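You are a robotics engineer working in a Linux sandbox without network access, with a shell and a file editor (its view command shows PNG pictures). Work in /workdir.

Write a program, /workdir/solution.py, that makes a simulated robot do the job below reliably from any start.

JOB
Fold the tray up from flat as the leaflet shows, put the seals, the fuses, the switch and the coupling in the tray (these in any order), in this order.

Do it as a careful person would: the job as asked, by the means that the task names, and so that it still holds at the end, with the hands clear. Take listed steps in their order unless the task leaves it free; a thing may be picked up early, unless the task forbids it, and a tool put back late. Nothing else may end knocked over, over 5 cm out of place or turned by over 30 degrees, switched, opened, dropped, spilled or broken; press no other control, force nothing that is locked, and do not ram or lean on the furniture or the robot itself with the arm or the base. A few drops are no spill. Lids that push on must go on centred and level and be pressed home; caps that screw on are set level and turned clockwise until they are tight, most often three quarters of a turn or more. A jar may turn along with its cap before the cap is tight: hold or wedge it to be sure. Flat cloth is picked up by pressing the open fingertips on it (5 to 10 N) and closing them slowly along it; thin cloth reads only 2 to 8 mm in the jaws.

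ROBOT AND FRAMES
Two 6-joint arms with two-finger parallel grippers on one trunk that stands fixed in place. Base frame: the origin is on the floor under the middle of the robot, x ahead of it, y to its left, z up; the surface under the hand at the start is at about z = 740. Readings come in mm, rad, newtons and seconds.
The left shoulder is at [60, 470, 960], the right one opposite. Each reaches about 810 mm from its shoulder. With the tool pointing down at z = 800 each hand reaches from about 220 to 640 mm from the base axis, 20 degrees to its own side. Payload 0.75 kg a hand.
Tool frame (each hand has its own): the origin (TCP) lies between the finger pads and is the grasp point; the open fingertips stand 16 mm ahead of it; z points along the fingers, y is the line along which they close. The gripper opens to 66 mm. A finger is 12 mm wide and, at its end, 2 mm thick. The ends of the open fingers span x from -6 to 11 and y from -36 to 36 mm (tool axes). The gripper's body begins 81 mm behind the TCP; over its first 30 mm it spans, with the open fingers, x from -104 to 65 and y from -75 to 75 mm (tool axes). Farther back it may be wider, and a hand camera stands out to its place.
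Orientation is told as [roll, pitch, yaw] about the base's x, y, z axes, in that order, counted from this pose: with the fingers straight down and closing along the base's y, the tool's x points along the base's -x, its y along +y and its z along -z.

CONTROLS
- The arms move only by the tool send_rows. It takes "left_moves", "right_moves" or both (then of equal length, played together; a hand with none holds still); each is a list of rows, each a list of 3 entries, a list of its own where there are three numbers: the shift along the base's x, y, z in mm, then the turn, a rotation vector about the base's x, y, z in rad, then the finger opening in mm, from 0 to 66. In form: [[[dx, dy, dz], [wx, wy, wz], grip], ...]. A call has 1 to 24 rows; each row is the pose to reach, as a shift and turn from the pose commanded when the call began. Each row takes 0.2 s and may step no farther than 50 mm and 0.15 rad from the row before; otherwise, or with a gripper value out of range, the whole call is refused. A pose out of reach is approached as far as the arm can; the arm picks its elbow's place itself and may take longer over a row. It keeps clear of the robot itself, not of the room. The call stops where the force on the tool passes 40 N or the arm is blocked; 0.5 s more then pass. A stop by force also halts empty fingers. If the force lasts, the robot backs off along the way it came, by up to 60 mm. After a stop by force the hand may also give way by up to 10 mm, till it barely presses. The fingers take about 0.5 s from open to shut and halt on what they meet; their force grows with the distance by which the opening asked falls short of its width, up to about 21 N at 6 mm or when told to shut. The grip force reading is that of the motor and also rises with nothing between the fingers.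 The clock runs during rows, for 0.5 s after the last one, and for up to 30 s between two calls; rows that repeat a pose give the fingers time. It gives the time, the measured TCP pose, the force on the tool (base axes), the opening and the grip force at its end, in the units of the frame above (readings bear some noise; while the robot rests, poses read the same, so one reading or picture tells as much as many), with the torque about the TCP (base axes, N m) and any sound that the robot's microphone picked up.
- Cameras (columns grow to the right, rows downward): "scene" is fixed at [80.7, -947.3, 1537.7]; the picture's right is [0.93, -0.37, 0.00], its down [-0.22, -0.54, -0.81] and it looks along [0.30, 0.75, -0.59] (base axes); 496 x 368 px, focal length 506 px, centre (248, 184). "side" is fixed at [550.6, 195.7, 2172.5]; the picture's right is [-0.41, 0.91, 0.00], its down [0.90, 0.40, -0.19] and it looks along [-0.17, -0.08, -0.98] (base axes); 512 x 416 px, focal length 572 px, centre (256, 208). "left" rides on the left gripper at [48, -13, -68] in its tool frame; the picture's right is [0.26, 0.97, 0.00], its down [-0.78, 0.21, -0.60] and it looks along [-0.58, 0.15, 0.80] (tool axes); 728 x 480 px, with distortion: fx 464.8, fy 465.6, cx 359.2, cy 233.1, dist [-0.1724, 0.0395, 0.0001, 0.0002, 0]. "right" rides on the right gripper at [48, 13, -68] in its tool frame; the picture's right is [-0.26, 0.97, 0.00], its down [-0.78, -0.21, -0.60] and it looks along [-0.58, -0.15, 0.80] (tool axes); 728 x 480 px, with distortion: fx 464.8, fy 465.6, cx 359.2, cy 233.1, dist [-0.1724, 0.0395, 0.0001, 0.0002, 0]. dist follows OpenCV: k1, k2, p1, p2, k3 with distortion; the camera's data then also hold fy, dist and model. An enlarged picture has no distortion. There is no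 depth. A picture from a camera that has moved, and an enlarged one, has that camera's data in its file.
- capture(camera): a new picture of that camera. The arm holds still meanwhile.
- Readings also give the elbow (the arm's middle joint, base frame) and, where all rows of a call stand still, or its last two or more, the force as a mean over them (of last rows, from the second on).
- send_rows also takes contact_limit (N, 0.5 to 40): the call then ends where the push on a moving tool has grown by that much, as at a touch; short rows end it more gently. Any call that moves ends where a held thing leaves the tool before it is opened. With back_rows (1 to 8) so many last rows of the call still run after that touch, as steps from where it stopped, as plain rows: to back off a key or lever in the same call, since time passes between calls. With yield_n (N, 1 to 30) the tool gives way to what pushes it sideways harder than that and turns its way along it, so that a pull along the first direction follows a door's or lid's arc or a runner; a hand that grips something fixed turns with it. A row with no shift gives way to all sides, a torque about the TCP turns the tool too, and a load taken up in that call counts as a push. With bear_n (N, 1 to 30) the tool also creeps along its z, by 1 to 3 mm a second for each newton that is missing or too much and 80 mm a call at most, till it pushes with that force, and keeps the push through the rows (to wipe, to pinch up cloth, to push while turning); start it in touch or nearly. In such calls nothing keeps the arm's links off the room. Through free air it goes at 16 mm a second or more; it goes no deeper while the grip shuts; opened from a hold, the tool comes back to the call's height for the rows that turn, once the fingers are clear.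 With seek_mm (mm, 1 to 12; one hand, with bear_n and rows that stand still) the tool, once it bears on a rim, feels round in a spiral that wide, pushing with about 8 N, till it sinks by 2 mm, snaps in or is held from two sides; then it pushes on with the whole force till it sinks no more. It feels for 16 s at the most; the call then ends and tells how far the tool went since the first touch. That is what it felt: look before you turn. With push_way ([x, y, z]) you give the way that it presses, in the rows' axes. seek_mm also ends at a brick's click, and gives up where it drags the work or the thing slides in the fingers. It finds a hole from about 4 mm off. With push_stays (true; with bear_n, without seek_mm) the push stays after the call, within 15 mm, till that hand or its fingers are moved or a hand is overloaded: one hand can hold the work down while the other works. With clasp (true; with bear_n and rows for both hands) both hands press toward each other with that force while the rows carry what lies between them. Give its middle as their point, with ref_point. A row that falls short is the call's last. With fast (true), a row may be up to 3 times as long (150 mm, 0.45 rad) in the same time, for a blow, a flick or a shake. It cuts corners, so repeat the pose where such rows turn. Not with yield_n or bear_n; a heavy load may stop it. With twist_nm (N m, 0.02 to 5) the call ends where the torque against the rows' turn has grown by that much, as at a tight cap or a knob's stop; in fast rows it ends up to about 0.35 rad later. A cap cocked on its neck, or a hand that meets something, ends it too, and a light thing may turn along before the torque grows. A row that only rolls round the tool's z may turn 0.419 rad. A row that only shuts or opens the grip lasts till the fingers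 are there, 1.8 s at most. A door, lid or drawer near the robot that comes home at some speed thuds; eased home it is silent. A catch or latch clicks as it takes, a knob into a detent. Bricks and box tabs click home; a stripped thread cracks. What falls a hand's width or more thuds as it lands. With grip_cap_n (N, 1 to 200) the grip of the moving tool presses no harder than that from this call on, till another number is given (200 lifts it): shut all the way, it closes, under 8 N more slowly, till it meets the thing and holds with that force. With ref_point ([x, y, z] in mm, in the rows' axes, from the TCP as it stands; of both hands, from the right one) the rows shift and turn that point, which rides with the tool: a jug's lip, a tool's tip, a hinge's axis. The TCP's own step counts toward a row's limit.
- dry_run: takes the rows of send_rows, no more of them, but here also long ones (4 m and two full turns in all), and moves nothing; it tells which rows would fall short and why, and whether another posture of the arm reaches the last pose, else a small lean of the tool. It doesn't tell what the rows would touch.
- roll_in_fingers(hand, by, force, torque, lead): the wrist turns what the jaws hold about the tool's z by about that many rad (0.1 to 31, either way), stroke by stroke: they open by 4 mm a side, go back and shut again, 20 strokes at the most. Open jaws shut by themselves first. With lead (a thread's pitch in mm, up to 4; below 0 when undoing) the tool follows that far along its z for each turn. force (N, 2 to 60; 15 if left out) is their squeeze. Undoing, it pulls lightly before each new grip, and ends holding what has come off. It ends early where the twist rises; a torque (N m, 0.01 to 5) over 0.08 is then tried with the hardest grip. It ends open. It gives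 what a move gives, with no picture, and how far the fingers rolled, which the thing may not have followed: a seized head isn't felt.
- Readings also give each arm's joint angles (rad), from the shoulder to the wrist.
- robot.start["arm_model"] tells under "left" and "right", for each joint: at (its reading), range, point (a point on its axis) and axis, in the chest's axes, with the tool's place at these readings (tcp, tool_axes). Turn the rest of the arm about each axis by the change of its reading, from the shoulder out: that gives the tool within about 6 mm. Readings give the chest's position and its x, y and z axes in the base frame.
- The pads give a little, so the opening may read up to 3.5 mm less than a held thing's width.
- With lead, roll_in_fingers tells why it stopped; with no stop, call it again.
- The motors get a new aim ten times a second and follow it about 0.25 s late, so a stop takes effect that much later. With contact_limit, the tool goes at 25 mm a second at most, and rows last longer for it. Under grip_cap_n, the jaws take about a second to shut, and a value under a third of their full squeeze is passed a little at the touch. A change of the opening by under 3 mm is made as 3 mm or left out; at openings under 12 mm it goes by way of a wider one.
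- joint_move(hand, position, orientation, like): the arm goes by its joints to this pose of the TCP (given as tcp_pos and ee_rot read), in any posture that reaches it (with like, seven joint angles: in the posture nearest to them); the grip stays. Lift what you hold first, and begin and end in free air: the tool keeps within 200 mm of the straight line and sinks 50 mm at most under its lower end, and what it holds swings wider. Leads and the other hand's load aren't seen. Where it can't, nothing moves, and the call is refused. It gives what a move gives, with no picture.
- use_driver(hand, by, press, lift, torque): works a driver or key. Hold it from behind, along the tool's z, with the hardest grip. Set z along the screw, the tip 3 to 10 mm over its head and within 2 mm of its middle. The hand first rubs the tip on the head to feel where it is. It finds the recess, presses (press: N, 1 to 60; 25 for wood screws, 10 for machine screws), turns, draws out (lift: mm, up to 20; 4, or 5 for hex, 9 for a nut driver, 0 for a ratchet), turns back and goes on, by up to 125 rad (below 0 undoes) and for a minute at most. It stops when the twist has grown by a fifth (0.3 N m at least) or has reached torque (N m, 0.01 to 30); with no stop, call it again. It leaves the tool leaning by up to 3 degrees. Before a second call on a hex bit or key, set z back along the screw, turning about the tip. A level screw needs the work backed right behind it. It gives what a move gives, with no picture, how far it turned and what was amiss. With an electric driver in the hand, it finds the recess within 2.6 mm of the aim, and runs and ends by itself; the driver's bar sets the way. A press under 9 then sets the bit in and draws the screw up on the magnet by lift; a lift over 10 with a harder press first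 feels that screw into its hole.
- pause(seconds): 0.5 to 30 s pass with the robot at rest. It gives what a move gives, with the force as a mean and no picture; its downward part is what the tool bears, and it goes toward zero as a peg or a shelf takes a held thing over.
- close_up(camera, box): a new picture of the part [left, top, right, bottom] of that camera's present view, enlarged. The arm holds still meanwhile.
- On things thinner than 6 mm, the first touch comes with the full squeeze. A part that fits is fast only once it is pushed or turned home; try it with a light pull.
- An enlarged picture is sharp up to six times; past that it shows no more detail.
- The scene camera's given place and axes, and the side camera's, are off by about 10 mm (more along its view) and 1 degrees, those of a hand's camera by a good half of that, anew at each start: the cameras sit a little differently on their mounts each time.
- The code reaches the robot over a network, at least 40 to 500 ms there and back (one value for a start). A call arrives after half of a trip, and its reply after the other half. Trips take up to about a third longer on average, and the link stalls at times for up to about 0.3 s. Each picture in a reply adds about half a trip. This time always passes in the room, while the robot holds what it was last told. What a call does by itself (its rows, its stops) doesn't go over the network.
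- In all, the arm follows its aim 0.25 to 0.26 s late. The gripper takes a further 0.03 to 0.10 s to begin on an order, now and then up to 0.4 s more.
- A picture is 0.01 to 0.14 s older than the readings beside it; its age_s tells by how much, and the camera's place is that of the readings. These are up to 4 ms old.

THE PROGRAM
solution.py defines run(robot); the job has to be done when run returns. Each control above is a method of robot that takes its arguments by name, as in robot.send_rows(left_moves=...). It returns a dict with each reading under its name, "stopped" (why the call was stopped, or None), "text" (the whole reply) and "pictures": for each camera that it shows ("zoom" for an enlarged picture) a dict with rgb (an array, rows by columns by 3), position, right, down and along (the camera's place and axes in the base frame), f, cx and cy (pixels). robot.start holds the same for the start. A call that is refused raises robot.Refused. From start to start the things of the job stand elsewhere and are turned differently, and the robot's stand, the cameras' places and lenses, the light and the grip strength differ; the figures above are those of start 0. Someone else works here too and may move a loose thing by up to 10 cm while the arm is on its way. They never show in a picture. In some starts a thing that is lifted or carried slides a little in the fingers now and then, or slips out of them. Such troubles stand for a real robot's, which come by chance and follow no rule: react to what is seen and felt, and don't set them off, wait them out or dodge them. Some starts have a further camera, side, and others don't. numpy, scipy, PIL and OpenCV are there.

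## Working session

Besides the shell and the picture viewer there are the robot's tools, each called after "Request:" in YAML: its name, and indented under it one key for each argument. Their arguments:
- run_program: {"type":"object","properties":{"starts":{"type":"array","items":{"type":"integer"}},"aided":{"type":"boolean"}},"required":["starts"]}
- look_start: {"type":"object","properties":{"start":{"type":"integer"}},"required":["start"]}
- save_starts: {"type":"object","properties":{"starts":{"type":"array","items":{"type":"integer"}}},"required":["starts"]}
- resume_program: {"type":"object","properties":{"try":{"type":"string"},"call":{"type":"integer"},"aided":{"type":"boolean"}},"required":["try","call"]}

Start 0 reads:
t: 0.0
left_tcp_pos: [393.8, 251.2, 1055.4]
left_ee_rot: [0.007, 0.009, 0.0]
left_wrist_force: [-0.1, -0.1, 0.8]
left_torque: [-0.01, -0.03, 0.0]
left_finger_gap: 66.0
left_finger_force: 0.1
left_joint angles: [0.579, 0.141, 0.0, 1.408, 0.0, 1.604, 0.579]
left_elbow: [144.9, 414.0, 1249.0]
right_tcp_pos: [344.6, -81.7, 1019.3]
right_ee_rot: [-0.01, 0.009, 0.002]
right_wrist_force: [0.1, 0.1, 0.2]
right_torque: [0.02, -0.01, 0.03]
right_finger_gap: 66.0
right_finger_force: 0.2
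right_joint angles: [0.939, 0.452, 0.0, 1.068, 0.0, 1.635, 0.935]
right_elbow: [168.9, -320.8, 1203.9]
chest position: [0.1, -0.0, 959.9]
chest axes: [[1.0, -0.0002, 0.0], [0.0002, 1.0, 0.0], [0.0, 0.0, 1.0]]
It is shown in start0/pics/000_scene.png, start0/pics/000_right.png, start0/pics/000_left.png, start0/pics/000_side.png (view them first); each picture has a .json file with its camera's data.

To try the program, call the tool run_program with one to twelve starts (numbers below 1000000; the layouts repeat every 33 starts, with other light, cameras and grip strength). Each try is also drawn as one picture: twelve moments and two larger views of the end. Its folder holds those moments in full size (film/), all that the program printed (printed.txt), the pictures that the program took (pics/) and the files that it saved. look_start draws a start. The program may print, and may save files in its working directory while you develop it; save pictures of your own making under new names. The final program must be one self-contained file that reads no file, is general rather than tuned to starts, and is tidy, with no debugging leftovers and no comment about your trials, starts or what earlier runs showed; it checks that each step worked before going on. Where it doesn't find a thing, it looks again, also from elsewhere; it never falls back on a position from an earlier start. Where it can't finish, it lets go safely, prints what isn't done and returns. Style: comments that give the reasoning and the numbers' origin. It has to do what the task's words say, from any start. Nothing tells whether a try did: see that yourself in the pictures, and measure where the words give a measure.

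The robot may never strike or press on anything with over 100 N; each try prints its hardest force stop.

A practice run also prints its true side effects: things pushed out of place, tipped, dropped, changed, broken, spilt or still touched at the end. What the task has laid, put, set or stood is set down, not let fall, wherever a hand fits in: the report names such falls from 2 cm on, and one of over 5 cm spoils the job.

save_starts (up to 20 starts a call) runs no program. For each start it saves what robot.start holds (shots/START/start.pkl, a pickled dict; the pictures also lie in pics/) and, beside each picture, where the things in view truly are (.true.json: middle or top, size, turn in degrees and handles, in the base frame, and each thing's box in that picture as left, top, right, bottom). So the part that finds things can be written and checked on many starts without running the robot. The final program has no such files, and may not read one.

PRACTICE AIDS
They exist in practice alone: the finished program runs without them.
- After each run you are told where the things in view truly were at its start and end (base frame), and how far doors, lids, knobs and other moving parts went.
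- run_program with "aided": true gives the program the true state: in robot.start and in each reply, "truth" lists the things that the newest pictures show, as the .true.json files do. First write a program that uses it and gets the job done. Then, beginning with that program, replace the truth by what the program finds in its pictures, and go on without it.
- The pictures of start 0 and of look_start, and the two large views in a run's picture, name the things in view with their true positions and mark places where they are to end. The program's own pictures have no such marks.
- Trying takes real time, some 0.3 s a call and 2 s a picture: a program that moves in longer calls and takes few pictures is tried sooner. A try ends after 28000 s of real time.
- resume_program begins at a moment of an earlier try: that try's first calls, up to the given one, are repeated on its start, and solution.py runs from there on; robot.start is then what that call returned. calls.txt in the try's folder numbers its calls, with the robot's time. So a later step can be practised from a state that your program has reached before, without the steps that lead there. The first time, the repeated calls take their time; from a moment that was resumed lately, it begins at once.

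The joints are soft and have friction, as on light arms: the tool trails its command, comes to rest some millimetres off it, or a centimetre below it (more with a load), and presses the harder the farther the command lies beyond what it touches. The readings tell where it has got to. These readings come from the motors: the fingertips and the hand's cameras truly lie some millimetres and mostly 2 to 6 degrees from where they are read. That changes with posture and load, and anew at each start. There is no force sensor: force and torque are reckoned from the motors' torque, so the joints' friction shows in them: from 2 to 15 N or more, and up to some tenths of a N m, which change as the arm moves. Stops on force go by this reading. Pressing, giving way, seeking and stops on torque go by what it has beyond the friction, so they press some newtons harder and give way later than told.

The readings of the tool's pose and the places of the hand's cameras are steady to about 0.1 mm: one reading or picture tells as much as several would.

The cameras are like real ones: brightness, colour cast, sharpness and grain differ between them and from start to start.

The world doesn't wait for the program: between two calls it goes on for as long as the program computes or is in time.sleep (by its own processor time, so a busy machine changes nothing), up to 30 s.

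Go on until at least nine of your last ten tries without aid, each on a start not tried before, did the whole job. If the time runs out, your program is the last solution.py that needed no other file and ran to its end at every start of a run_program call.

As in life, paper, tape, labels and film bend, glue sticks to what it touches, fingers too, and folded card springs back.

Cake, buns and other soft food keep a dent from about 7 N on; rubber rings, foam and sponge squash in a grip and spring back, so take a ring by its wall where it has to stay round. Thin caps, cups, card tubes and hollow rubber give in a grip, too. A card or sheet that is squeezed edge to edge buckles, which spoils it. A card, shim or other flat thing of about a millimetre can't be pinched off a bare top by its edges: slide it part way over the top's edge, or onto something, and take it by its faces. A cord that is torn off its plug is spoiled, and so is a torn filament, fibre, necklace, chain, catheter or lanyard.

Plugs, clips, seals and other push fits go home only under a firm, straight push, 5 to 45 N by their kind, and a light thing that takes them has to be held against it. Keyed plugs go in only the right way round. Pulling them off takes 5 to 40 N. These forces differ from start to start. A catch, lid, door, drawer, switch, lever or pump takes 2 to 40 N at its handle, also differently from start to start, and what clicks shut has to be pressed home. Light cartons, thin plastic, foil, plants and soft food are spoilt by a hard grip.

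```bash
cd /workdir; ls -laR . | head -50; cat start0/pics/*.json; nproc; free -g; python3 -V
```

```text
.:
total 16
drwxr-xr-x  4 agent agent 4096 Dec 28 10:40 .
drwxr-xr-x 22 root  root  4096 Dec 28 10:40 ..
drwxr-xr-x  2 agent agent 4096 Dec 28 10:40 pics
drwxr-xr-x  3 agent agent 4096 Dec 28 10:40 start0

./pics:
total 8
drwxr-xr-x 2 agent agent 4096 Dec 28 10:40 .
drwxr-xr-x 4 agent agent 4096 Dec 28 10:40 ..

./start0:
total 12
drwxr-xr-x 3 agent agent 4096 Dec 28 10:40 .
drwxr-xr-x 4 agent agent 4096 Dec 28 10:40 ..
drwxr-xr-x 2 agent agent 4096 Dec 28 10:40 pics

./start0/pics:
total 1472
drwxr-xr-x 2 agent agent   4096 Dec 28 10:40 .
drwxr-xr-x 3 agent agent   4096 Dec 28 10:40 ..
-rw-r--r-- 1 agent agent    273 Jan  1  1970 000_left.json
-rw-r--r-- 1 agent agent 426960 Jan  1  1970 000_left.png
-rw-r--r-- 1 agent agent    272 Jan  1  1970 000_right.json
-rw-r--r-- 1 agent agent 472734 Jan  1  1970 000_right.png
-rw-r--r-- 1 agent agent    196 Jan  1  1970 000_scene.json
-rw-r--r-- 1 agent agent 308661 Jan  1  1970 000_scene.png
-rw-r--r-- 1 agent agent    196 Jan  1  1970 000_side.json
-rw-r--r-- 1 agent agent 264634 Jan  1  1970 000_side.png
{"position": [346.2, 237.6, 1123.3], "right": [-0.2555, 0.9668, 0.0087], "down": [0.7804, 0.2009, 0.5921], "along": [0.5707, 0.158, -0.8058], "f": 464.8, "cx": 359.2, "cy": 233.1, "fy": 465.6, "dist": [-0.1724, 0.0395, 0.0001, 0.0002, 0], "model": "radial", "age_s": 0.035}{"position": [296.9, -69.4, 1086.5], "right": [0.2546, 0.967, -0.0115], "down": [0.7805, -0.1985, 0.5928], "along": [0.571, -0.16, -0.8053], "f": 464.8, "cx": 359.2, "cy": 233.1, "fy": 465.6, "dist": [-0.1724, 0.0395, 0.0001, 0.0002, 0], "model": "radial", "age_s": 0.022}{"position": [80.7, -947.3, 1537.7], "right": [0.9297, -0.3682, 0.0], "down": [-0.2156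, -0.5445, -0.8106], "along": [0.2985, 0.7536, -0.5856], "f": 505.5, "cx": 248.0, "cy": 184.0, "age_s": 0.085}{"position": [550.6, 195.7, 2172.5], "right": [-0.4071, 0.9134, 0.0], "down": [0.8967, 0.3997, -0.1901], "along": [-0.1736, -0.0774, -0.9818], "f": 571.5, "cx": 256.0, "cy": 208.0, "age_s": 0.089}2
               total        used        free      shared  buff/cache   available
Mem:               3           0           3           0           0           3
Swap:              0           0           0
Python 3.13.15
```

View /workdir/start0/pics/000_scene.png

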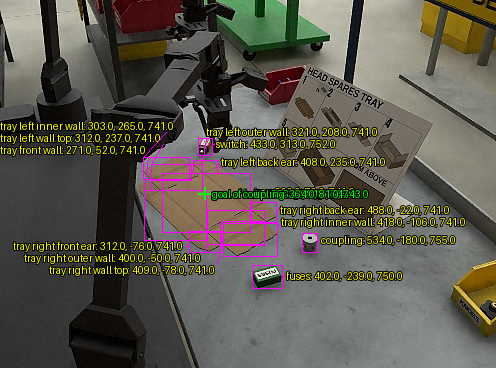

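View /workdir/start0/pics/000_side.png

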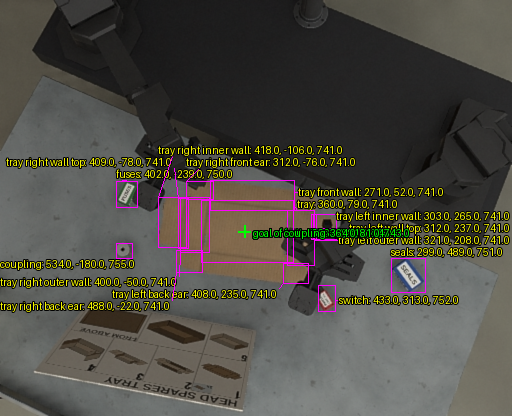

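View /workdir/start0/pics/000_left.png

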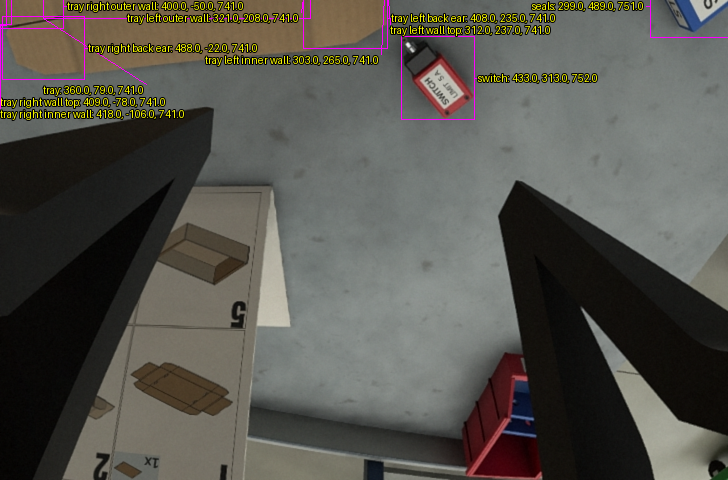

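View /workdir/start0/pics/000_right.png

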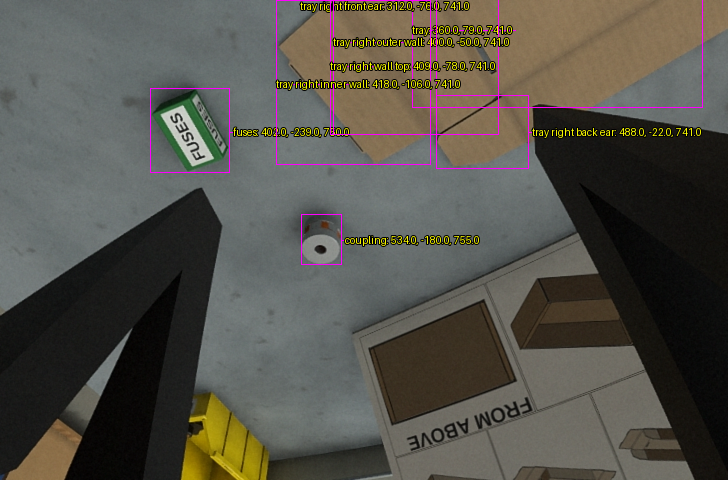

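Request:
save_starts:
  starts: [0,1,2,3,4,5,6,7,8,9,10,11,12,13,14,15,16,17,18,19]

```text
shots/0: start.pkl, pics/000_scene.true.json, pics/000_right.true.json, pics/000_left.true.json, pics/000_side.true.json
shots/1: start.pkl, pics/000_scene.true.json, pics/000_right.true.json, pics/000_left.true.json, pics/000_side.true.json
shots/2: start.pkl, pics/000_scene.true.json, pics/000_right.true.json, pics/000_left.true.json, pics/000_side.true.json
shots/3: start.pkl, pics/000_scene.true.json, pics/000_right.true.json, pics/000_left.true.json, pics/000_side.true.json
shots/4: start.pkl, pics/000_scene.true.json, pics/000_right.true.json, pics/000_left.true.json, pics/000_side.true.json
shots/5: start.pkl, pics/000_scene.true.json, pics/000_right.true.json, pics/000_left.true.json, pics/000_side.true.json
shots/6: start.pkl, pics/000_scene.true.json, pics/000_right.true.json, pics/000_left.true.json, pics/000_side.true.json
shots/7: start.pkl, pics/000_scene.true.json, pics/000_right.true.json, pics/000_left.true.json, pics/000_side.true.json
shots/8: start.pkl, pics/000_scene.true.json, pics/000_right.true.json, pics/000_left.true.json, pics/000_side.true.json
shots/9: start.pkl, pics/000_scene.true.json, pics/000_right.true.json, pics/000_left.true.json, pics/000_side.true.json
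shots/10: start.pkl, pics/000_scene.true.json, pics/000_right.true.json, pics/000_left.true.json, pics/000_side.true.json
shots/11: start.pkl, pics/000_scene.true.json, pics/000_right.true.json, pics/000_left.true.json, pics/000_side.true.json
shots/12: start.pkl, pics/000_scene.true.json, pics/000_right.true.json, pics/000_left.true.json, pics/000_side.true.json
shots/13: start.pkl, pics/000_scene.true.json, pics/000_right.true.json, pics/000_left.true.json, pics/000_side.true.json
shots/14: start.pkl, pics/000_scene.true.json, pics/000_right.true.json, pics/000_left.true.json, pics/000_side.true.json
shots/15: start.pkl, pics/000_scene.true.json, pics/000_right.true.json, pics/000_left.true.json, pics/000_side.true.json
shots/16: start.pkl, pics/000_scene.true.json, pics/000_right.true.json, pics/000_left.true.json, pics/000_side.true.json
shots/17: start.pkl, pics/000_scene.true.json, pics/000_right.true.json, pics/000_left.true.json, pics/000_side.true.json
shots/18: start.pkl, pics/000_scene.true.json, pics/000_right.true.json, pics/000_left.true.json, pics/000_side.true.json
shots/19: start.pkl, pics/000_scene.true.json, pics/000_right.true.json, pics/000_left.true.json, pics/000_side.true.json
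```

Request:
save_starts:
  starts: [20,21,22,23,24,25,26,27,28,29,30,31,32]

```text
shots/20: start.pkl, pics/000_scene.true.json, pics/000_right.true.json, pics/000_left.true.json, pics/000_side.true.json
shots/21: start.pkl, pics/000_scene.true.json, pics/000_right.true.json, pics/000_left.true.json, pics/000_side.true.json
shots/22: start.pkl, pics/000_scene.true.json, pics/000_right.true.json, pics/000_left.true.json, pics/000_side.true.json
shots/23: start.pkl, pics/000_scene.true.json, pics/000_right.true.json, pics/000_left.true.json, pics/000_side.true.json
shots/24: start.pkl, pics/000_scene.true.json, pics/000_right.true.json, pics/000_left.true.json, pics/000_side.true.json
shots/25: start.pkl, pics/000_scene.true.json, pics/000_right.true.json, pics/000_left.true.json, pics/000_side.true.json
shots/26: start.pkl, pics/000_scene.true.json, pics/000_right.true.json, pics/000_left.true.json, pics/000_side.true.json
shots/27: start.pkl, pics/000_scene.true.json, pics/000_right.true.json, pics/000_left.true.json, pics/000_side.true.json
shots/28: start.pkl, pics/000_scene.true.json, pics/000_right.true.json, pics/000_left.true.json, pics/000_side.true.json
shots/29: start.pkl, pics/000_scene.true.json, pics/000_right.true.json, pics/000_left.true.json, pics/000_side.true.json
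shots/30: start.pkl, pics/000_scene.true.json, pics/000_right.true.json, pics/000_left.true.json, pics/000_side.true.json
shots/31: start.pkl, pics/000_scene.true.json, pics/000_right.true.json, pics/000_left.true.json, pics/000_side.true.json
shots/32: start.pkl, pics/000_scene.true.json, pics/000_right.true.json, pics/000_left.true.json, pics/000_side.true.json
```

```bash
cd /workdir; ls shots/0 shots/0/pics; cat shots/0/pics/000_side.true.json; echo; python3 -c "
import pickle
d=pickle.load(open('shots/0/start.pkl','rb'))
for k,v in d.items():
    if k=='pictures':
        for c,p in v.items(): print(c,{a:(b.shape if hasattr(b,'shape') and a=='rgb' else b) for a,b in p.items()})
    else: print(k,repr(v))
"
```

```text
shots/0:
pics
start.pkl

shots/0/pics:
000_left.json
000_left.png
000_left.true.json
000_right.json
000_right.png
000_right.true.json
000_scene.json
000_scene.png
000_scene.true.json
000_side.json
000_side.png
000_side.true.json
{"time_s": 0.0, "things": [{"name": "tray", "centre": [360.0, 79.0, 741.0], "size": [216.0, 133.0, 3.0], "yaw": -73.0, "tilt": 0, "foot_top_z": [740.0, 743.0], "box": [201, 200, 293, 262]}, {"name": "seals", "centre": [299.0, 489.0, 751.0], "size": [70.0, 45.0, 22.0], "yaw": 59.0, "tilt": 0, "foot_top_z": [740.0, 762.0], "box": [391, 258, 425, 292]}, {"name": "tray inside", "top": [364.0, 81.0, 743.0], "size": [172.0, 106.0], "yaw": -73.0}, {"name": "fuses", "centre": [402.0, -239.0, 750.0], "size": [55.0, 34.0, 20.0], "yaw": -180.0, "tilt": 0, "foot_top_z": [740.0, 760.0], "box": [116, 181, 137, 207]}, {"name": "switch", "centre": [433.0, 313.0, 752.0], "size": [73.0, 30.0, 24.0], "yaw": -124.0, "tilt": 0, "foot_top_z": [740.0, 764.0], "box": [318, 285, 335, 311]}, {"name": "coupling", "centre": [534.0, -180.0, 755.0], "size":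 [34.0, 34.0, 30.0], "yaw": -123.0, "tilt": 0, "foot_top_z": [740.0, 770.0], "box": [116, 243, 132, 258]}, {"name": "tray right front ear", "centre": [312.0, -76.0, 741.0], "handles": [[324.0, -99.0, 741.0]], "moves": "turns", "axis": [-0.96, -0.3, 0.0], "pivot": [302.0, -48.0, 741.0], "now": 0.0, "shut_open": [90.0, 0.0], "box": [186, 181, 213, 199]}, {"name": "tray right outer wall", "centre": [400.0, -50.0, 741.0], "moves": "turns", "axis": [-0.96, -0.3, 0.0], "pivot": [392.0, -24.0, 741.0], "now": 0.0, "shut_open": [90.0, 0.0], "box": [180, 197, 209, 252]}, {"name": "tray right wall top", "centre": [409.0, -78.0, 741.0], "moves": "turns", "axis": [-0.96, -0.3, 0.0], "pivot": [408.0, -75.0, 741.0], "now": 0.0, "shut_open": [90.0, 0.0], "box": [178, 198, 188, 248]}, {"name": "tray right inner wall", "centre": [418.0, -106.0, 741.0], "handles": [[423.0, -123.0, 741.0]], "moves": "turns", "axis": [-0.96, -0.3, 0.0], "pivot": [410.0, -81.0, 741.0], "now": 0.0, "shut_open": [90.0, 0.0], "box": [158, 197, 186, 247]}, {"name": "tray front wall", "centre": [271.0, 52.0, 741.0], "moves": "turns", "axis": [-0.3, 0.96, 0.0], "pivot": [297.0, 60.0, 741.0], "now": 0.0, "shut_open": [90.0, 0.0], "box": [210, 180, 294, 210]}, {"name": "tray left back ear", "centre": [408.0, 235.0, 741.0], "handles": [[397.0, 258.0, 741.0]], "moves": "turns", "axis": [0.96, 0.3, 0.0], "pivot": [419.0, 207.0, 741.0], "now": 0.0, "shut_open": [90.0, 0.0], "box": [283, 263, 308, 283]}, {"name": "tray right back ear", "centre": [488.0, -22.0, 741.0], "handles": [[491.0, -47.0, 741.0]], "moves": "turns", "axis": [-0.96, -0.3, 0.0], "pivot": [481.0, 7.0, 741.0], "now": 0.0, "shut_open": [90.0, 0.0], "box": [176, 250, 202, 272]}, {"name": "tray left wall top", "centre": [312.0, 237.0, 741.0], "moves": "turns",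 "axis": [0.96, 0.3, 0.0], "pivot": [313.0, 234.0, 741.0], "now": 0.0, "shut_open": [90.0, 0.0], "box": [311, 214, 316, 239]}, {"name": "tray left outer wall", "centre": [321.0, 208.0, 741.0], "moves": "turns", "axis": [0.96, 0.3, 0.0], "pivot": [329.0, 183.0, 741.0], "now": 0.0, "shut_open": [90.0, 0.0], "box": [287, 210, 314, 265]}, {"name": "tray left inner wall", "centre": [303.0, 265.0, 741.0], "handles": [[298.0, 282.0, 741.0]], "moves": "turns", "axis": [0.96, 0.3, 0.0], "pivot": [311.0, 240.0, 741.0], "now": 0.0, "shut_open": [90.0, 0.0], "box": [313, 214, 336, 239]}]}
stopped None
text 't: 0.0\nleft_tcp_pos: [393.8, 251.2, 1055.4]\nleft_ee_rot: [0.007, 0.009, 0.0]\nleft_wrist_force: [-0.1, -0.1, 0.8]\nleft_torque: [-0.01, -0.03, 0.0]\nleft_finger_gap: 66.0\nleft_finger_force: 0.1\nleft_joint angles: [0.579, 0.141, 0.0, 1.408, 0.0, 1.604, 0.579]\nleft_elbow: [144.9, 414.0, 1249.0]\nright_tcp_pos: [344.6, -81.7, 1019.3]\nright_ee_rot: [-0.01, 0.009, 0.002]\nright_wrist_force: [0.1, 0.1, 0.2]\nright_torque: [0.02, -0.01, 0.03]\nright_finger_gap: 66.0\nright_finger_force: 0.2\nright_joint angles: [0.939, 0.452, 0.0, 1.068, 0.0, 1.635, 0.935]\nright_elbow: [168.9, -320.8, 1203.9]\nchest position: [0.1, -0.0, 959.9]\nchest axes: [[1.0, -0.0002, 0.0], [0.0002, 1.0, 0.0], [0.0, 0.0, 1.0]]'
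t 0.0
left_tcp_pos [393.8, 251.2, 1055.4]
left_ee_rot [0.007, 0.009, 0.0]
left_wrist_force [-0.1, -0.1, 0.8]
left_torque [-0.01, -0.03, 0.0]
left_finger_gap 66.0
left_finger_force 0.1
left_joint angles [0.579, 0.141, 0.0, 1.408, 0.0, 1.604, 0.579]
left_elbow [144.9, 414.0, 1249.0]
right_tcp_pos [344.6, -81.7, 1019.3]
right_ee_rot [-0.01, 0.009, 0.002]
right_wrist_force [0.1, 0.1, 0.2]
right_torque [0.02, -0.01, 0.03]
right_finger_gap 66.0
right_finger_force 0.2
right_joint angles [0.939, 0.452, 0.0, 1.068, 0.0, 1.635, 0.935]
right_elbow [168.9, -320.8, 1203.9]
chest position [0.1, -0.0, 959.9]
chest axes [[1.0, -0.0002, 0.0], [0.0002, 1.0, 0.0], [0.0, 0.0, 1.0]]
scene {'position': array([  80.7, -947.3, 1537.7]), 'right': array([ 0.9297, -0.3682,  0.    ]), 'down': array([-0.2156, -0.5445, -0.8106]), 'along': array([ 0.2985,  0.7536, -0.5856]), 'f': 505.5, 'cx': 248.0, 'cy': 184.0, 'age_s': 0.085, 'rgb': (368, 496, 3)}
right {'position': array([ 296.9,  -69.4, 1086.5]), 'right': array([ 0.2546,  0.967 , -0.0115]), 'down': array([ 0.7805, -0.1985,  0.5928]), 'along': array([ 0.571 , -0.16  , -0.8053]), 'f': 464.8, 'cx': 359.2, 'cy': 233.1, 'fy': 465.6, 'dist': array([-1.724e-01,  3.950e-02,  1.000e-04,  2.000e-04,  0.000e+00]), 'model': 'radial', 'age_s': 0.022, 'rgb': (480, 728, 3)}
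left {'position': array([ 346.2,  237.6, 1123.3]), 'right': array([-0.2555,  0.9668,  0.0087]), 'down': array([0.7804, 0.2009, 0.5921]), 'along': array([ 0.5707,  0.158 , -0.8058]), 'f': 464.8, 'cx': 359.2, 'cy': 233.1, 'fy': 465.6, 'dist': array([-1.724e-01,  3.950e-02,  1.000e-04,  2.000e-04,  0.000e+00]), 'model': 'radial', 'age_s': 0.035, 'rgb': (480, 728, 3)}
side {'position': array([ 550.6,  195.7, 2172.5]), 'right': array([-0.4071,  0.9134,  0.    ]), 'down': array([ 0.8967,  0.3997, -0.1901]), 'along': array([-0.1736, -0.0774, -0.9818]), 'f': 571.5, 'cx': 256.0, 'cy': 208.0, 'age_s': 0.089, 'rgb': (416, 512, 3)}
arm_model {'left': {'at': [0.58015, 0.14137, 0.0, 1.40778, -0.00017, 1.60361, 0.57893], 'range': [[-3.05433, 3.05433], [-1.81514, 1.22173], [0.0, 0.0], [0.03491, 3.10669], [-3.05433, 3.05433], [-1.8326, 2.19911], [-3.05433, 3.05433]], 'point': [[60.0, 470.0, -48.0], [60.0, 470.0, 0.0], [60.0, 470.0, 0.0], [144.7, 414.5, 288.6], [311.9, 304.9, 292.9], [395.5, 250.1, 295.1], [394.6, 250.8, 190.4]], 'axis': [[0.0, 0.0, -1.0], [0.5481, 0.8364, 0.0], [0.0, 0.0, 0.0], [0.5481, 0.8364, 0.0], [-0.8362, 0.548, -0.0216], [0.5481, 0.8364, 0.0001], [0.0092, -0.0062, 0.9999]], 'slides': [False, False, False, False, False, False, False], 'tcp': [393.8, 251.4, 95.4], 'tool_axes': [[-1.0, 0.0004, 0.0084], [0.0004, 1.0, 0.0062], [-0.0084, 0.0062, -0.9999]]}, 'right': {'at': [0.93846, 0.45169, 0.0, 1.06867, 0.00087, 1.6352, 0.93602], 'range': [[-3.05433, 3.05433], [-1.81514, 1.22173], [0.0, 0.0], [0.03491, 3.10669], [-3.05433, 3.05433], [-1.8326, 2.19911], [-3.05433, 3.05433]], 'point': [[60.0, -470.0, -48.1], [60.0, -470.0, 0.0], [60.0, -470.0, 0.0], [169.1, -321.1, 243.9], [287.1, -160.0, 254.0], [346.1, -79.4, 259.1], [345.2, -80.6, 154.3]], 'axis': [[0.0, 0.0, 1.0], [-0.8067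, 0.591, 0.0], [0.0, 0.0, 0.0], [-0.8067, 0.591, 0.0], [0.5902, 0.8057, 0.0505], [-0.8067, 0.5909, 0.0008], [-0.009, -0.0108, -0.9999]], 'slides': [False, False, False, False, False, False, False], 'tcp': [344.4, -81.6, 59.3], 'tool_axes': [[-1.0, -0.0017, 0.0082], [-0.0017, 0.9999, -0.0108], [-0.0082, -0.0108, -0.9999]]}}
```

```bash
cd /workdir; python3 -c "
import json,glob,pickle
for s in range(33):
    d=pickle.load(open(f'shots/{s}/start.pkl','rb'))
    T={}
    for f in glob.glob(f'shots/{s}/pics/*.true.json'):
        for t in json.load(open(f))['things']: T[t['name']]=t
    print(s,list(d['pictures']), d['left_tcp_pos'], d['right_tcp_pos'], d['chest position'])
    for n in ['tray','tray inside','seals','fuses','switch','coupling']:
        t=T.get(n)
        print('    ',n, None if t is None else (t.get('centre',t.get('top')),t['size'],t['yaw']))
    print('    other',[n for n in T if not n.startswith('tray') and n not in ['seals','fuses','switch','coupling']])
"
```

```text
0 ['scene', 'right', 'left', 'side'] [393.8, 251.2, 1055.4] [344.6, -81.7, 1019.3] [0.1, -0.0, 959.9]
     tray ([360.0, 79.0, 741.0], [216.0, 133.0, 3.0], -73.0)
     tray inside ([364.0, 81.0, 743.0], [172.0, 106.0], -73.0)
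     seals ([299.0, 489.0, 751.0], [70.0, 45.0, 22.0], 59.0)
     fuses ([402.0, -239.0, 750.0], [55.0, 34.0, 20.0], -180.0)
     switch ([433.0, 313.0, 752.0], [73.0, 30.0, 24.0], -124.0)
     coupling ([534.0, -180.0, 755.0], [34.0, 34.0, 30.0], -123.0)
    other []
1 ['scene', 'right', 'left', 'side'] [347.0, 234.2, 1057.0] [346.0, -75.9, 1019.5] [-0.1, -0.0, 960.1]
     tray ([364.0, 57.0, 741.0], [216.0, 133.0, 3.0], -104.0)
     tray inside ([368.0, 56.0, 743.0], [172.0, 106.0], -104.0)
     seals ([418.0, 363.0, 751.0], [70.0, 45.0, 22.0], 13.0)
     fuses ([250.0, -288.0, 750.0], [55.0, 34.0, 20.0], 38.0)
     switch ([518.0, 319.0, 752.0], [73.0, 30.0, 24.0], -18.0)
     coupling ([505.0, -98.0, 755.0], [34.0, 34.0, 30.0], 72.0)
    other []
2 ['scene', 'right', 'left', 'side'] [436.6, 332.8, 1047.7] [348.9, -58.4, 971.2] [0.0, -0.1, 959.9]
     tray ([399.0, 35.0, 741.0], [216.0, 133.0, 3.0], 50.0)
     tray inside ([396.0, 37.0, 743.0], [172.0, 106.0], 50.0)
     seals ([372.0, 425.0, 751.0], [70.0, 45.0, 22.0], 167.0)
     fuses ([481.0, -227.0, 750.0], [55.0, 34.0, 20.0], 60.0)
     switch ([497.0, 349.0, 752.0], [73.0, 30.0, 24.0], 36.0)
     coupling ([664.0, -106.0, 755.0], [34.0, 34.0, 30.0], 163.0)
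    other []
3 ['scene', 'right', 'left', 'side'] [338.2, 105.2, 986.7] [346.5, -234.2, 1046.8] [-0.0, -0.0, 960.2]
     tray ([451.0, -90.0, 741.0], [216.0, 133.0, 3.0], -106.0)
     tray inside ([455.0, -91.0, 743.0], [172.0, 106.0], -106.0)
     seals ([513.0, 277.0, 751.0], [70.0, 45.0, 22.0], 57.0)
     fuses ([546.0, -434.0, 750.0], [55.0, 34.0, 20.0], -100.0)
     switch ([628.0, 232.0, 752.0], [73.0, 30.0, 24.0], 50.0)
     coupling ([542.0, -265.0, 755.0], [34.0, 34.0, 30.0], 1.0)
    other []
4 ['scene', 'right', 'left', 'side'] [280.5, 74.6, 1065.0] [366.0, -202.7, 1028.1] [-0.2, -0.1, 960.0]
     tray ([385.0, -5.0, 741.0], [216.0, 133.0, 3.0], -56.0)
     tray inside ([389.0, -3.0, 743.0], [172.0, 106.0], -56.0)
     seals ([366.0, 302.0, 751.0], [70.0, 45.0, 22.0], -14.0)
     fuses ([564.0, -266.0, 750.0], [55.0, 34.0, 20.0], 93.0)
     switch ([551.0, 65.0, 752.0], [73.0, 30.0, 24.0], -91.0)
     coupling ([360.0, -326.0, 755.0], [34.0, 34.0, 30.0], -6.0)
    other []
5 ['scene', 'right', 'left', 'side'] [352.2, 33.3, 991.1] [384.1, -275.1, 984.0] [0.0, 0.0, 960.0]
     tray ([411.0, -79.0, 741.0], [216.0, 133.0, 3.0], -90.0)
     tray inside ([415.0, -79.0, 743.0], [172.0, 106.0], -90.0)
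     seals ([314.0, 186.0, 751.0], [70.0, 45.0, 22.0], -134.0)
     fuses ([548.0, -260.0, 750.0], [55.0, 34.0, 20.0], -157.0)
     switch ([495.0, 145.0, 752.0], [73.0, 30.0, 24.0], -74.0)
     coupling ([394.0, -505.0, 755.0], [34.0, 34.0, 30.0], -46.0)
    other []
6 ['scene', 'right', 'left', 'side'] [349.5, 59.0, 1021.2] [310.9, -170.3, 1071.4] [-0.1, 0.1, 960.1]
     tray ([406.0, -120.0, 741.0], [216.0, 133.0, 3.0], -115.0)
     tray inside ([409.0, -122.0, 743.0], [172.0, 106.0], -115.0)
     seals ([350.0, 174.0, 751.0], [70.0, 45.0, 22.0], -68.0)
     fuses ([572.0, -252.0, 750.0], [55.0, 34.0, 20.0], -65.0)
     switch ([550.0, 310.0, 752.0], [73.0, 30.0, 24.0], -70.0)
     coupling ([429.0, -392.0, 755.0], [34.0, 34.0, 30.0], -20.0)
    other []
7 ['scene', 'right', 'left', 'side'] [352.8, 224.2, 1054.2] [343.8, -83.8, 1021.0] [-0.2, 0.3, 960.0]
     tray ([509.0, 64.0, 741.0], [216.0, 133.0, 3.0], -97.0)
     tray inside ([513.0, 64.0, 743.0], [172.0, 106.0], -97.0)
     seals ([320.0, 360.0, 751.0], [70.0, 45.0, 22.0], 140.0)
     fuses ([399.0, -297.0, 750.0], [55.0, 34.0, 20.0], -136.0)
     switch ([491.0, 448.0, 752.0], [73.0, 30.0, 24.0], -87.0)
     coupling ([621.0, -264.0, 755.0], [34.0, 34.0, 30.0], -29.0)
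    other []
8 ['scene', 'right', 'left', 'side'] [323.8, 143.9, 1028.2] [333.8, -118.8, 1036.3] [0.2, -0.1, 960.2]
     tray ([437.0, -8.0, 741.0], [216.0, 133.0, 3.0], -110.0)
     tray inside ([441.0, -9.0, 743.0], [172.0, 106.0], -110.0)
     seals ([487.0, 282.0, 751.0], [70.0, 45.0, 22.0], 161.0)
     fuses ([518.0, -246.0, 750.0], [55.0, 34.0, 20.0], 8.0)
     switch ([380.0, 268.0, 752.0], [73.0, 30.0, 24.0], 39.0)
     coupling ([412.0, -318.0, 755.0], [34.0, 34.0, 30.0], 88.0)
    other []
9 ['scene', 'right', 'left', 'side'] [376.9, 241.3, 998.3] [281.8, -66.3, 946.6] [0.0, -0.1, 960.1]
     tray ([426.0, 129.0, 741.0], [216.0, 133.0, 3.0], -109.0)
     tray inside ([429.0, 128.0, 743.0], [172.0, 106.0], -109.0)
     seals ([420.0, 408.0, 751.0], [70.0, 45.0, 22.0], -102.0)
     fuses ([470.0, -237.0, 750.0], [55.0, 34.0, 20.0], 162.0)
     switch ([272.0, 302.0, 752.0], [73.0, 30.0, 24.0], -90.0)
     coupling ([307.0, -188.0, 755.0], [34.0, 34.0, 30.0], -173.0)
    other []
10 ['scene', 'right', 'left', 'side'] [391.5, 145.7, 968.9] [381.6, -171.4, 995.2] [-0.1, 0.0, 959.9]
     tray ([418.0, -101.0, 741.0], [216.0, 133.0, 3.0], 87.0)
     tray inside ([414.0, -101.0, 743.0], [172.0, 106.0], 87.0)
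     seals ([436.0, 340.0, 751.0], [70.0, 45.0, 22.0], 146.0)
     fuses ([600.0, -397.0, 750.0], [55.0, 34.0, 20.0], -172.0)
     switch ([341.0, 322.0, 752.0], [73.0, 30.0, 24.0], 82.0)
     coupling ([535.0, -285.0, 755.0], [34.0, 34.0, 30.0], 2.0)
    other []
11 ['scene', 'right', 'left', 'side'] [324.4, 142.2, 997.2] [283.6, -59.6, 1076.6] [-0.1, 0.1, 960.0]
     tray ([339.0, 9.0, 741.0], [216.0, 133.0, 3.0], -121.0)
     tray inside ([343.0, 7.0, 743.0], [172.0, 106.0], -121.0)
     seals ([466.0, 466.0, 751.0], [70.0, 45.0, 22.0], 127.0)
     fuses ([481.0, -242.0, 750.0], [55.0, 34.0, 20.0], 68.0)
     switch ([453.0, 372.0, 752.0], [73.0, 30.0, 24.0], 146.0)
     coupling ([349.0, -350.0, 755.0], [34.0, 34.0, 30.0], 179.0)
    other []
12 ['scene', 'right', 'left', 'side'] [445.5, 371.5, 1004.4] [348.6, -59.5, 979.8] [0.2, -0.0, 959.8]
     tray ([332.0, 80.0, 741.0], [216.0, 133.0, 3.0], 73.0)
     tray inside ([328.0, 81.0, 743.0], [172.0, 106.0], 73.0)
     seals ([339.0, 475.0, 751.0], [70.0, 45.0, 22.0], 127.0)
     fuses ([474.0, -283.0, 750.0], [55.0, 34.0, 20.0], 15.0)
     switch ([237.0, 308.0, 752.0], [73.0, 30.0, 24.0], 11.0)
     coupling ([330.0, -196.0, 755.0], [34.0, 34.0, 30.0], -117.0)
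    other []
13 ['scene', 'right', 'left', 'side'] [378.8, 177.7, 966.2] [331.8, -124.4, 1042.1] [-0.2, -0.1, 960.2]
     tray ([477.0, 62.0, 741.0], [216.0, 133.0, 3.0], -84.0)
     tray inside ([481.0, 63.0, 743.0], [172.0, 106.0], -84.0)
     seals ([382.0, 340.0, 751.0], [70.0, 45.0, 22.0], 1.0)
     fuses ([617.0, -148.0, 750.0], [55.0, 34.0, 20.0], -155.0)
     switch ([642.0, 274.0, 752.0], [73.0, 30.0, 24.0], -83.0)
     coupling ([470.0, -267.0, 755.0], [34.0, 34.0, 30.0], -61.0)
    other []
14 ['scene', 'right', 'left', 'side'] [344.3, 81.6, 976.5] [343.1, -239.5, 1054.9] [0.1, 0.2, 960.0]
     tray ([451.0, -55.0, 741.0], [216.0, 133.0, 3.0], -81.0)
     tray inside ([455.0, -55.0, 743.0], [172.0, 106.0], -81.0)
     seals ([632.0, 309.0, 751.0], [70.0, 45.0, 22.0], -65.0)
     fuses ([623.0, -269.0, 750.0], [55.0, 34.0, 20.0], -17.0)
     switch ([621.0, 100.0, 752.0], [73.0, 30.0, 24.0], -117.0)
     coupling ([452.0, -416.0, 755.0], [34.0, 34.0, 30.0], -56.0)
    other []
15 ['scene', 'right', 'left', 'side'] [377.4, 180.3, 1003.6] [344.9, -80.9, 1022.6] [0.0, 0.0, 960.0]
     tray ([455.0, 96.0, 741.0], [216.0, 133.0, 3.0], -99.0)
     tray inside ([459.0, 95.0, 743.0], [172.0, 106.0], -99.0)
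     seals ([382.0, 374.0, 751.0], [70.0, 45.0, 22.0], 115.0)
     fuses ([449.0, -244.0, 750.0], [55.0, 34.0, 20.0], 27.0)
     switch ([633.0, 291.0, 752.0], [73.0, 30.0, 24.0], -173.0)
     coupling ([368.0, -325.0, 755.0], [34.0, 34.0, 30.0], -143.0)
    other []
16 ['scene', 'right', 'left', 'side'] [320.5, 151.9, 1038.5] [373.3, -187.9, 982.3] [0.0, 0.0, 960.0]
     tray ([460.0, -21.0, 741.0], [216.0, 133.0, 3.0], -85.0)
     tray inside ([464.0, -21.0, 743.0], [172.0, 106.0], -85.0)
     seals ([441.0, 347.0, 751.0], [70.0, 45.0, 22.0], 130.0)
     fuses ([619.0, -258.0, 750.0], [55.0, 34.0, 20.0], -157.0)
     switch ([628.0, 357.0, 752.0], [73.0, 30.0, 24.0], 179.0)
     coupling ([367.0, -262.0, 755.0], [34.0, 34.0, 30.0], -30.0)
    other []
17 ['scene', 'right', 'left', 'side'] [339.6, 100.4, 1012.5] [401.8, -242.2, 1029.5] [-0.1, 0.0, 959.9]
     tray ([455.0, -51.0, 741.0], [216.0, 133.0, 3.0], 81.0)
     tray inside ([451.0, -50.0, 743.0], [172.0, 106.0], 81.0)
     seals ([294.0, 100.0, 751.0], [70.0, 45.0, 22.0], 45.0)
     fuses ([256.0, -283.0, 750.0], [55.0, 34.0, 20.0], 6.0)
     switch ([393.0, 269.0, 752.0], [73.0, 30.0, 24.0], 37.0)
     coupling ([545.0, -306.0, 755.0], [34.0, 34.0, 30.0], -80.0)
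    other []
18 ['scene', 'right', 'left', 'side'] [349.3, 58.9, 996.1] [364.8, -203.1, 973.1] [0.1, -0.1, 960.1]
     tray ([378.0, -71.0, 741.0], [216.0, 133.0, 3.0], -86.0)
     tray inside ([382.0, -71.0, 743.0], [172.0, 106.0], -86.0)
     seals ([313.0, 350.0, 751.0], [70.0, 45.0, 22.0], 98.0)
     fuses ([353.0, -377.0, 750.0], [55.0, 34.0, 20.0], -107.0)
     switch ([432.0, 202.0, 752.0], [73.0, 30.0, 24.0], -154.0)
     coupling ([537.0, -371.0, 755.0], [34.0, 34.0, 30.0], -161.0)
    other []
19 ['scene', 'right', 'left', 'side'] [330.9, 126.2, 1012.5] [272.1, -100.2, 1063.6] [-0.1, 0.1, 960.0]
     tray ([339.0, -47.0, 741.0], [216.0, 133.0, 3.0], -72.0)
     tray inside ([342.0, -46.0, 743.0], [172.0, 106.0], -72.0)
     seals ([510.0, 229.0, 751.0], [70.0, 45.0, 22.0], -112.0)
     fuses ([541.0, -133.0, 750.0], [55.0, 34.0, 20.0], 171.0)
     switch ([316.0, 307.0, 752.0], [73.0, 30.0, 24.0], -103.0)
     coupling ([323.0, -337.0, 755.0], [34.0, 34.0, 30.0], 151.0)
    other []
20 ['scene', 'right', 'left', 'side'] [330.0, 129.3, 1055.0] [352.9, -224.6, 1024.8] [0.0, 0.0, 960.0]
     tray ([378.0, -35.0, 741.0], [216.0, 133.0, 3.0], -125.0)
     tray inside ([381.0, -38.0, 743.0], [172.0, 106.0], -125.0)
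     seals ([376.0, 270.0, 751.0], [70.0, 45.0, 22.0], -26.0)
     fuses ([510.0, -322.0, 750.0], [55.0, 34.0, 20.0], -165.0)
     switch ([509.0, 271.0, 752.0], [73.0, 30.0, 24.0], 18.0)
     coupling ([301.0, -320.0, 755.0], [34.0, 34.0, 30.0], 30.0)
    other []
21 ['scene', 'right', 'left', 'side'] [336.5, 110.2, 1037.8] [316.1, -160.3, 1047.6] [0.1, 0.0, 959.9]
     tray ([401.0, -96.0, 741.0], [216.0, 133.0, 3.0], 59.0)
     tray inside ([398.0, -94.0, 743.0], [172.0, 106.0], 59.0)
     seals ([445.0, 341.0, 751.0], [70.0, 45.0, 22.0], -16.0)
     fuses ([375.0, -440.0, 750.0], [55.0, 34.0, 20.0], 96.0)
     switch ([411.0, 252.0, 752.0], [73.0, 30.0, 24.0], -47.0)
     coupling ([557.0, -106.0, 755.0], [34.0, 34.0, 30.0], -150.0)
    other []
22 ['scene', 'right', 'left', 'side'] [355.9, 220.5, 1060.3] [341.2, -94.1, 1000.8] [0.1, -0.1, 959.9]
     tray ([473.0, 38.0, 741.0], [216.0, 133.0, 3.0], -86.0)
     tray inside ([477.0, 38.0, 743.0], [172.0, 106.0], -86.0)
     seals ([316.0, 250.0, 751.0], [70.0, 45.0, 22.0], -49.0)
     fuses ([443.0, -245.0, 750.0], [55.0, 34.0, 20.0], -130.0)
     switch ([500.0, 326.0, 752.0], [73.0, 30.0, 24.0], 60.0)
     coupling ([532.0, -247.0, 755.0], [34.0, 34.0, 30.0], -116.0)
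    other []
23 ['scene', 'right', 'left', 'side'] [344.2, 83.5, 1035.8] [362.7, -208.4, 1006.4] [0.0, -0.1, 959.9]
     tray ([406.0, -23.0, 741.0], [216.0, 133.0, 3.0], 118.0)
     tray inside ([402.0, -25.0, 743.0], [172.0, 106.0], 118.0)
     seals ([401.0, 344.0, 751.0], [70.0, 45.0, 22.0], -40.0)
     fuses ([312.0, -364.0, 750.0], [55.0, 34.0, 20.0], -116.0)
     switch ([596.0, 109.0, 752.0], [73.0, 30.0, 24.0], 161.0)
     coupling ([623.0, -299.0, 755.0], [34.0, 34.0, 30.0], 77.0)
    other []
24 ['scene', 'right', 'left', 'side'] [260.9, 127.3, 1074.2] [329.0, -131.0, 1026.3] [-0.1, 0.1, 960.1]
     tray ([411.0, -25.0, 741.0], [216.0, 133.0, 3.0], -108.0)
     tray inside ([415.0, -26.0, 743.0], [172.0, 106.0], -108.0)
     seals ([365.0, 331.0, 751.0], [70.0, 45.0, 22.0], -52.0)
     fuses ([623.0, -128.0, 750.0], [55.0, 34.0, 20.0], -28.0)
     switch ([616.0, 248.0, 752.0], [73.0, 30.0, 24.0], 161.0)
     coupling ([429.0, -273.0, 755.0], [34.0, 34.0, 30.0], 67.0)
    other []
25 ['scene', 'right', 'left', 'side'] [352.5, 226.6, 1074.7] [337.9, -104.9, 1000.8] [-0.2, 0.1, 959.9]
     tray ([398.0, 55.0, 741.0], [216.0, 133.0, 3.0], -106.0)
     tray inside ([402.0, 53.0, 743.0], [172.0, 106.0], -106.0)
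     seals ([264.0, 330.0, 751.0], [70.0, 45.0, 22.0], -76.0)
     fuses ([340.0, -246.0, 750.0], [55.0, 34.0, 20.0], -32.0)
     switch ([429.0, 322.0, 752.0], [73.0, 30.0, 24.0], 118.0)
     coupling ([473.0, -168.0, 755.0], [34.0, 34.0, 30.0], -84.0)
    other []
26 ['scene', 'right', 'left', 'side'] [330.7, 126.8, 984.7] [323.1, -144.9, 1016.4] [0.1, 0.2, 959.9]
     tray ([431.0, 26.0, 741.0], [216.0, 133.0, 3.0], -95.0)
     tray inside ([435.0, 26.0, 743.0], [172.0, 106.0], -95.0)
     seals ([423.0, 348.0, 751.0], [70.0, 45.0, 22.0], -168.0)
     fuses ([231.0, -321.0, 750.0], [55.0, 34.0, 20.0], 67.0)
     switch ([309.0, 247.0, 752.0], [73.0, 30.0, 24.0], -72.0)
     coupling ([499.0, -200.0, 755.0], [34.0, 34.0, 30.0], -30.0)
    other []
27 ['scene', 'right', 'left', 'side'] [352.0, 43.8, 1030.5] [358.3, -282.2, 969.5] [-0.0, -0.0, 959.9]
     tray ([374.0, -93.0, 741.0], [216.0, 133.0, 3.0], -72.0)
     tray inside ([378.0, -92.0, 743.0], [172.0, 106.0], -72.0)
     seals ([400.0, 212.0, 751.0], [70.0, 45.0, 22.0], 117.0)
     fuses ([523.0, -390.0, 750.0], [55.0, 34.0, 20.0], -135.0)
     switch ([543.0, 74.0, 752.0], [73.0, 30.0, 24.0], -80.0)
     coupling ([328.0, -324.0, 755.0], [34.0, 34.0, 30.0], 129.0)
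    other []
28 ['scene', 'right', 'left', 'side'] [322.2, 148.3, 1047.0] [278.9, -77.4, 1039.6] [0.1, 0.1, 959.9]
     tray ([336.0, 2.0, 741.0], [216.0, 133.0, 3.0], -93.0)
     tray inside ([340.0, 1.0, 743.0], [172.0, 106.0], -93.0)
     seals ([235.0, 368.0, 751.0], [70.0, 45.0, 22.0], 68.0)
     fuses ([249.0, -272.0, 750.0], [55.0, 34.0, 20.0], 147.0)
     switch ([467.0, 201.0, 752.0], [73.0, 30.0, 24.0], -29.0)
     coupling ([213.0, -202.0, 755.0], [34.0, 34.0, 30.0], -114.0)
    other []
29 ['scene', 'right', 'left', 'side'] [356.9, 300.0, 1039.5] [348.0, -64.5, 995.7] [0.0, 0.2, 960.0]
     tray ([284.0, 45.0, 741.0], [216.0, 133.0, 3.0], -104.0)
     tray inside ([288.0, 44.0, 743.0], [172.0, 106.0], -104.0)
     seals ([366.0, 378.0, 751.0], [70.0, 45.0, 22.0], -111.0)
     fuses ([292.0, -281.0, 750.0], [55.0, 34.0, 20.0], -49.0)
     switch ([218.0, 285.0, 752.0], [73.0, 30.0, 24.0], 158.0)
     coupling ([498.0, -45.0, 755.0], [34.0, 34.0, 30.0], -127.0)
    other []
30 ['scene', 'right', 'left', 'side'] [333.3, 120.8, 984.3] [395.1, -135.4, 966.9] [-0.0, 0.2, 959.9]
     tray ([350.0, -1.0, 741.0], [216.0, 133.0, 3.0], -66.0)
     tray inside ([354.0, 1.0, 743.0], [172.0, 106.0], -66.0)
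     seals ([395.0, 237.0, 751.0], [70.0, 45.0, 22.0], -47.0)
     fuses ([490.0, -268.0, 750.0], [55.0, 34.0, 20.0], -26.0)
     switch ([591.0, 276.0, 752.0], [73.0, 30.0, 24.0], -20.0)
     coupling ([288.0, -280.0, 755.0], [34.0, 34.0, 30.0], 6.0)
    other []
31 ['scene', 'right', 'left', 'side'] [340.6, 95.7, 990.1] [349.5, -230.5, 1052.7] [0.1, 0.2, 960.0]
     tray ([467.0, -146.0, 741.0], [216.0, 133.0, 3.0], -62.0)
     tray inside ([470.0, -145.0, 743.0], [172.0, 106.0], -62.0)
     seals ([455.0, 216.0, 751.0], [70.0, 45.0, 22.0], 142.0)
     fuses ([512.0, -468.0, 750.0], [55.0, 34.0, 20.0], -54.0)
     switch ([341.0, 193.0, 752.0], [73.0, 30.0, 24.0], -96.0)
     coupling ([305.0, -204.0, 755.0], [34.0, 34.0, 30.0], 137.0)
    other []
32 ['scene', 'right', 'left', 'side'] [401.7, 214.4, 971.3] [280.2, -74.2, 1049.2] [0.1, 0.1, 960.0]
     tray ([363.0, 12.0, 741.0], [216.0, 133.0, 3.0], -108.0)
     tray inside ([366.0, 11.0, 743.0], [172.0, 106.0], -108.0)
     seals ([394.0, 312.0, 751.0], [70.0, 45.0, 22.0], -112.0)
     fuses ([224.0, -287.0, 750.0], [55.0, 34.0, 20.0], 141.0)
     switch ([269.0, 280.0, 752.0], [73.0, 30.0, 24.0], -62.0)
     coupling ([503.0, -32.0, 755.0], [34.0, 34.0, 30.0], 173.0)
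    other []
```

```bash
cd /workdir; mkdir -p my; python3 -c "
import cv2,numpy as np
for cam in ['scene','side']:
    ims=[]
    for s in range(12):
        im=cv2.imread(f'shots/{s}/pics/000_{cam}.png')
        if im is None: im=np.zeros((368,496,3),np.uint8)
        im=cv2.resize(im,(496,380)); cv2.putText(im,str(s),(5,25),0,1,(0,255,255),2); ims.append(im)
    cv2.imwrite(f'my/m_{cam}.png',np.vstack([np.hstack(ims[i:i+4]) for i in range(0,12,4)]))
"
```

```text
(no output)
```

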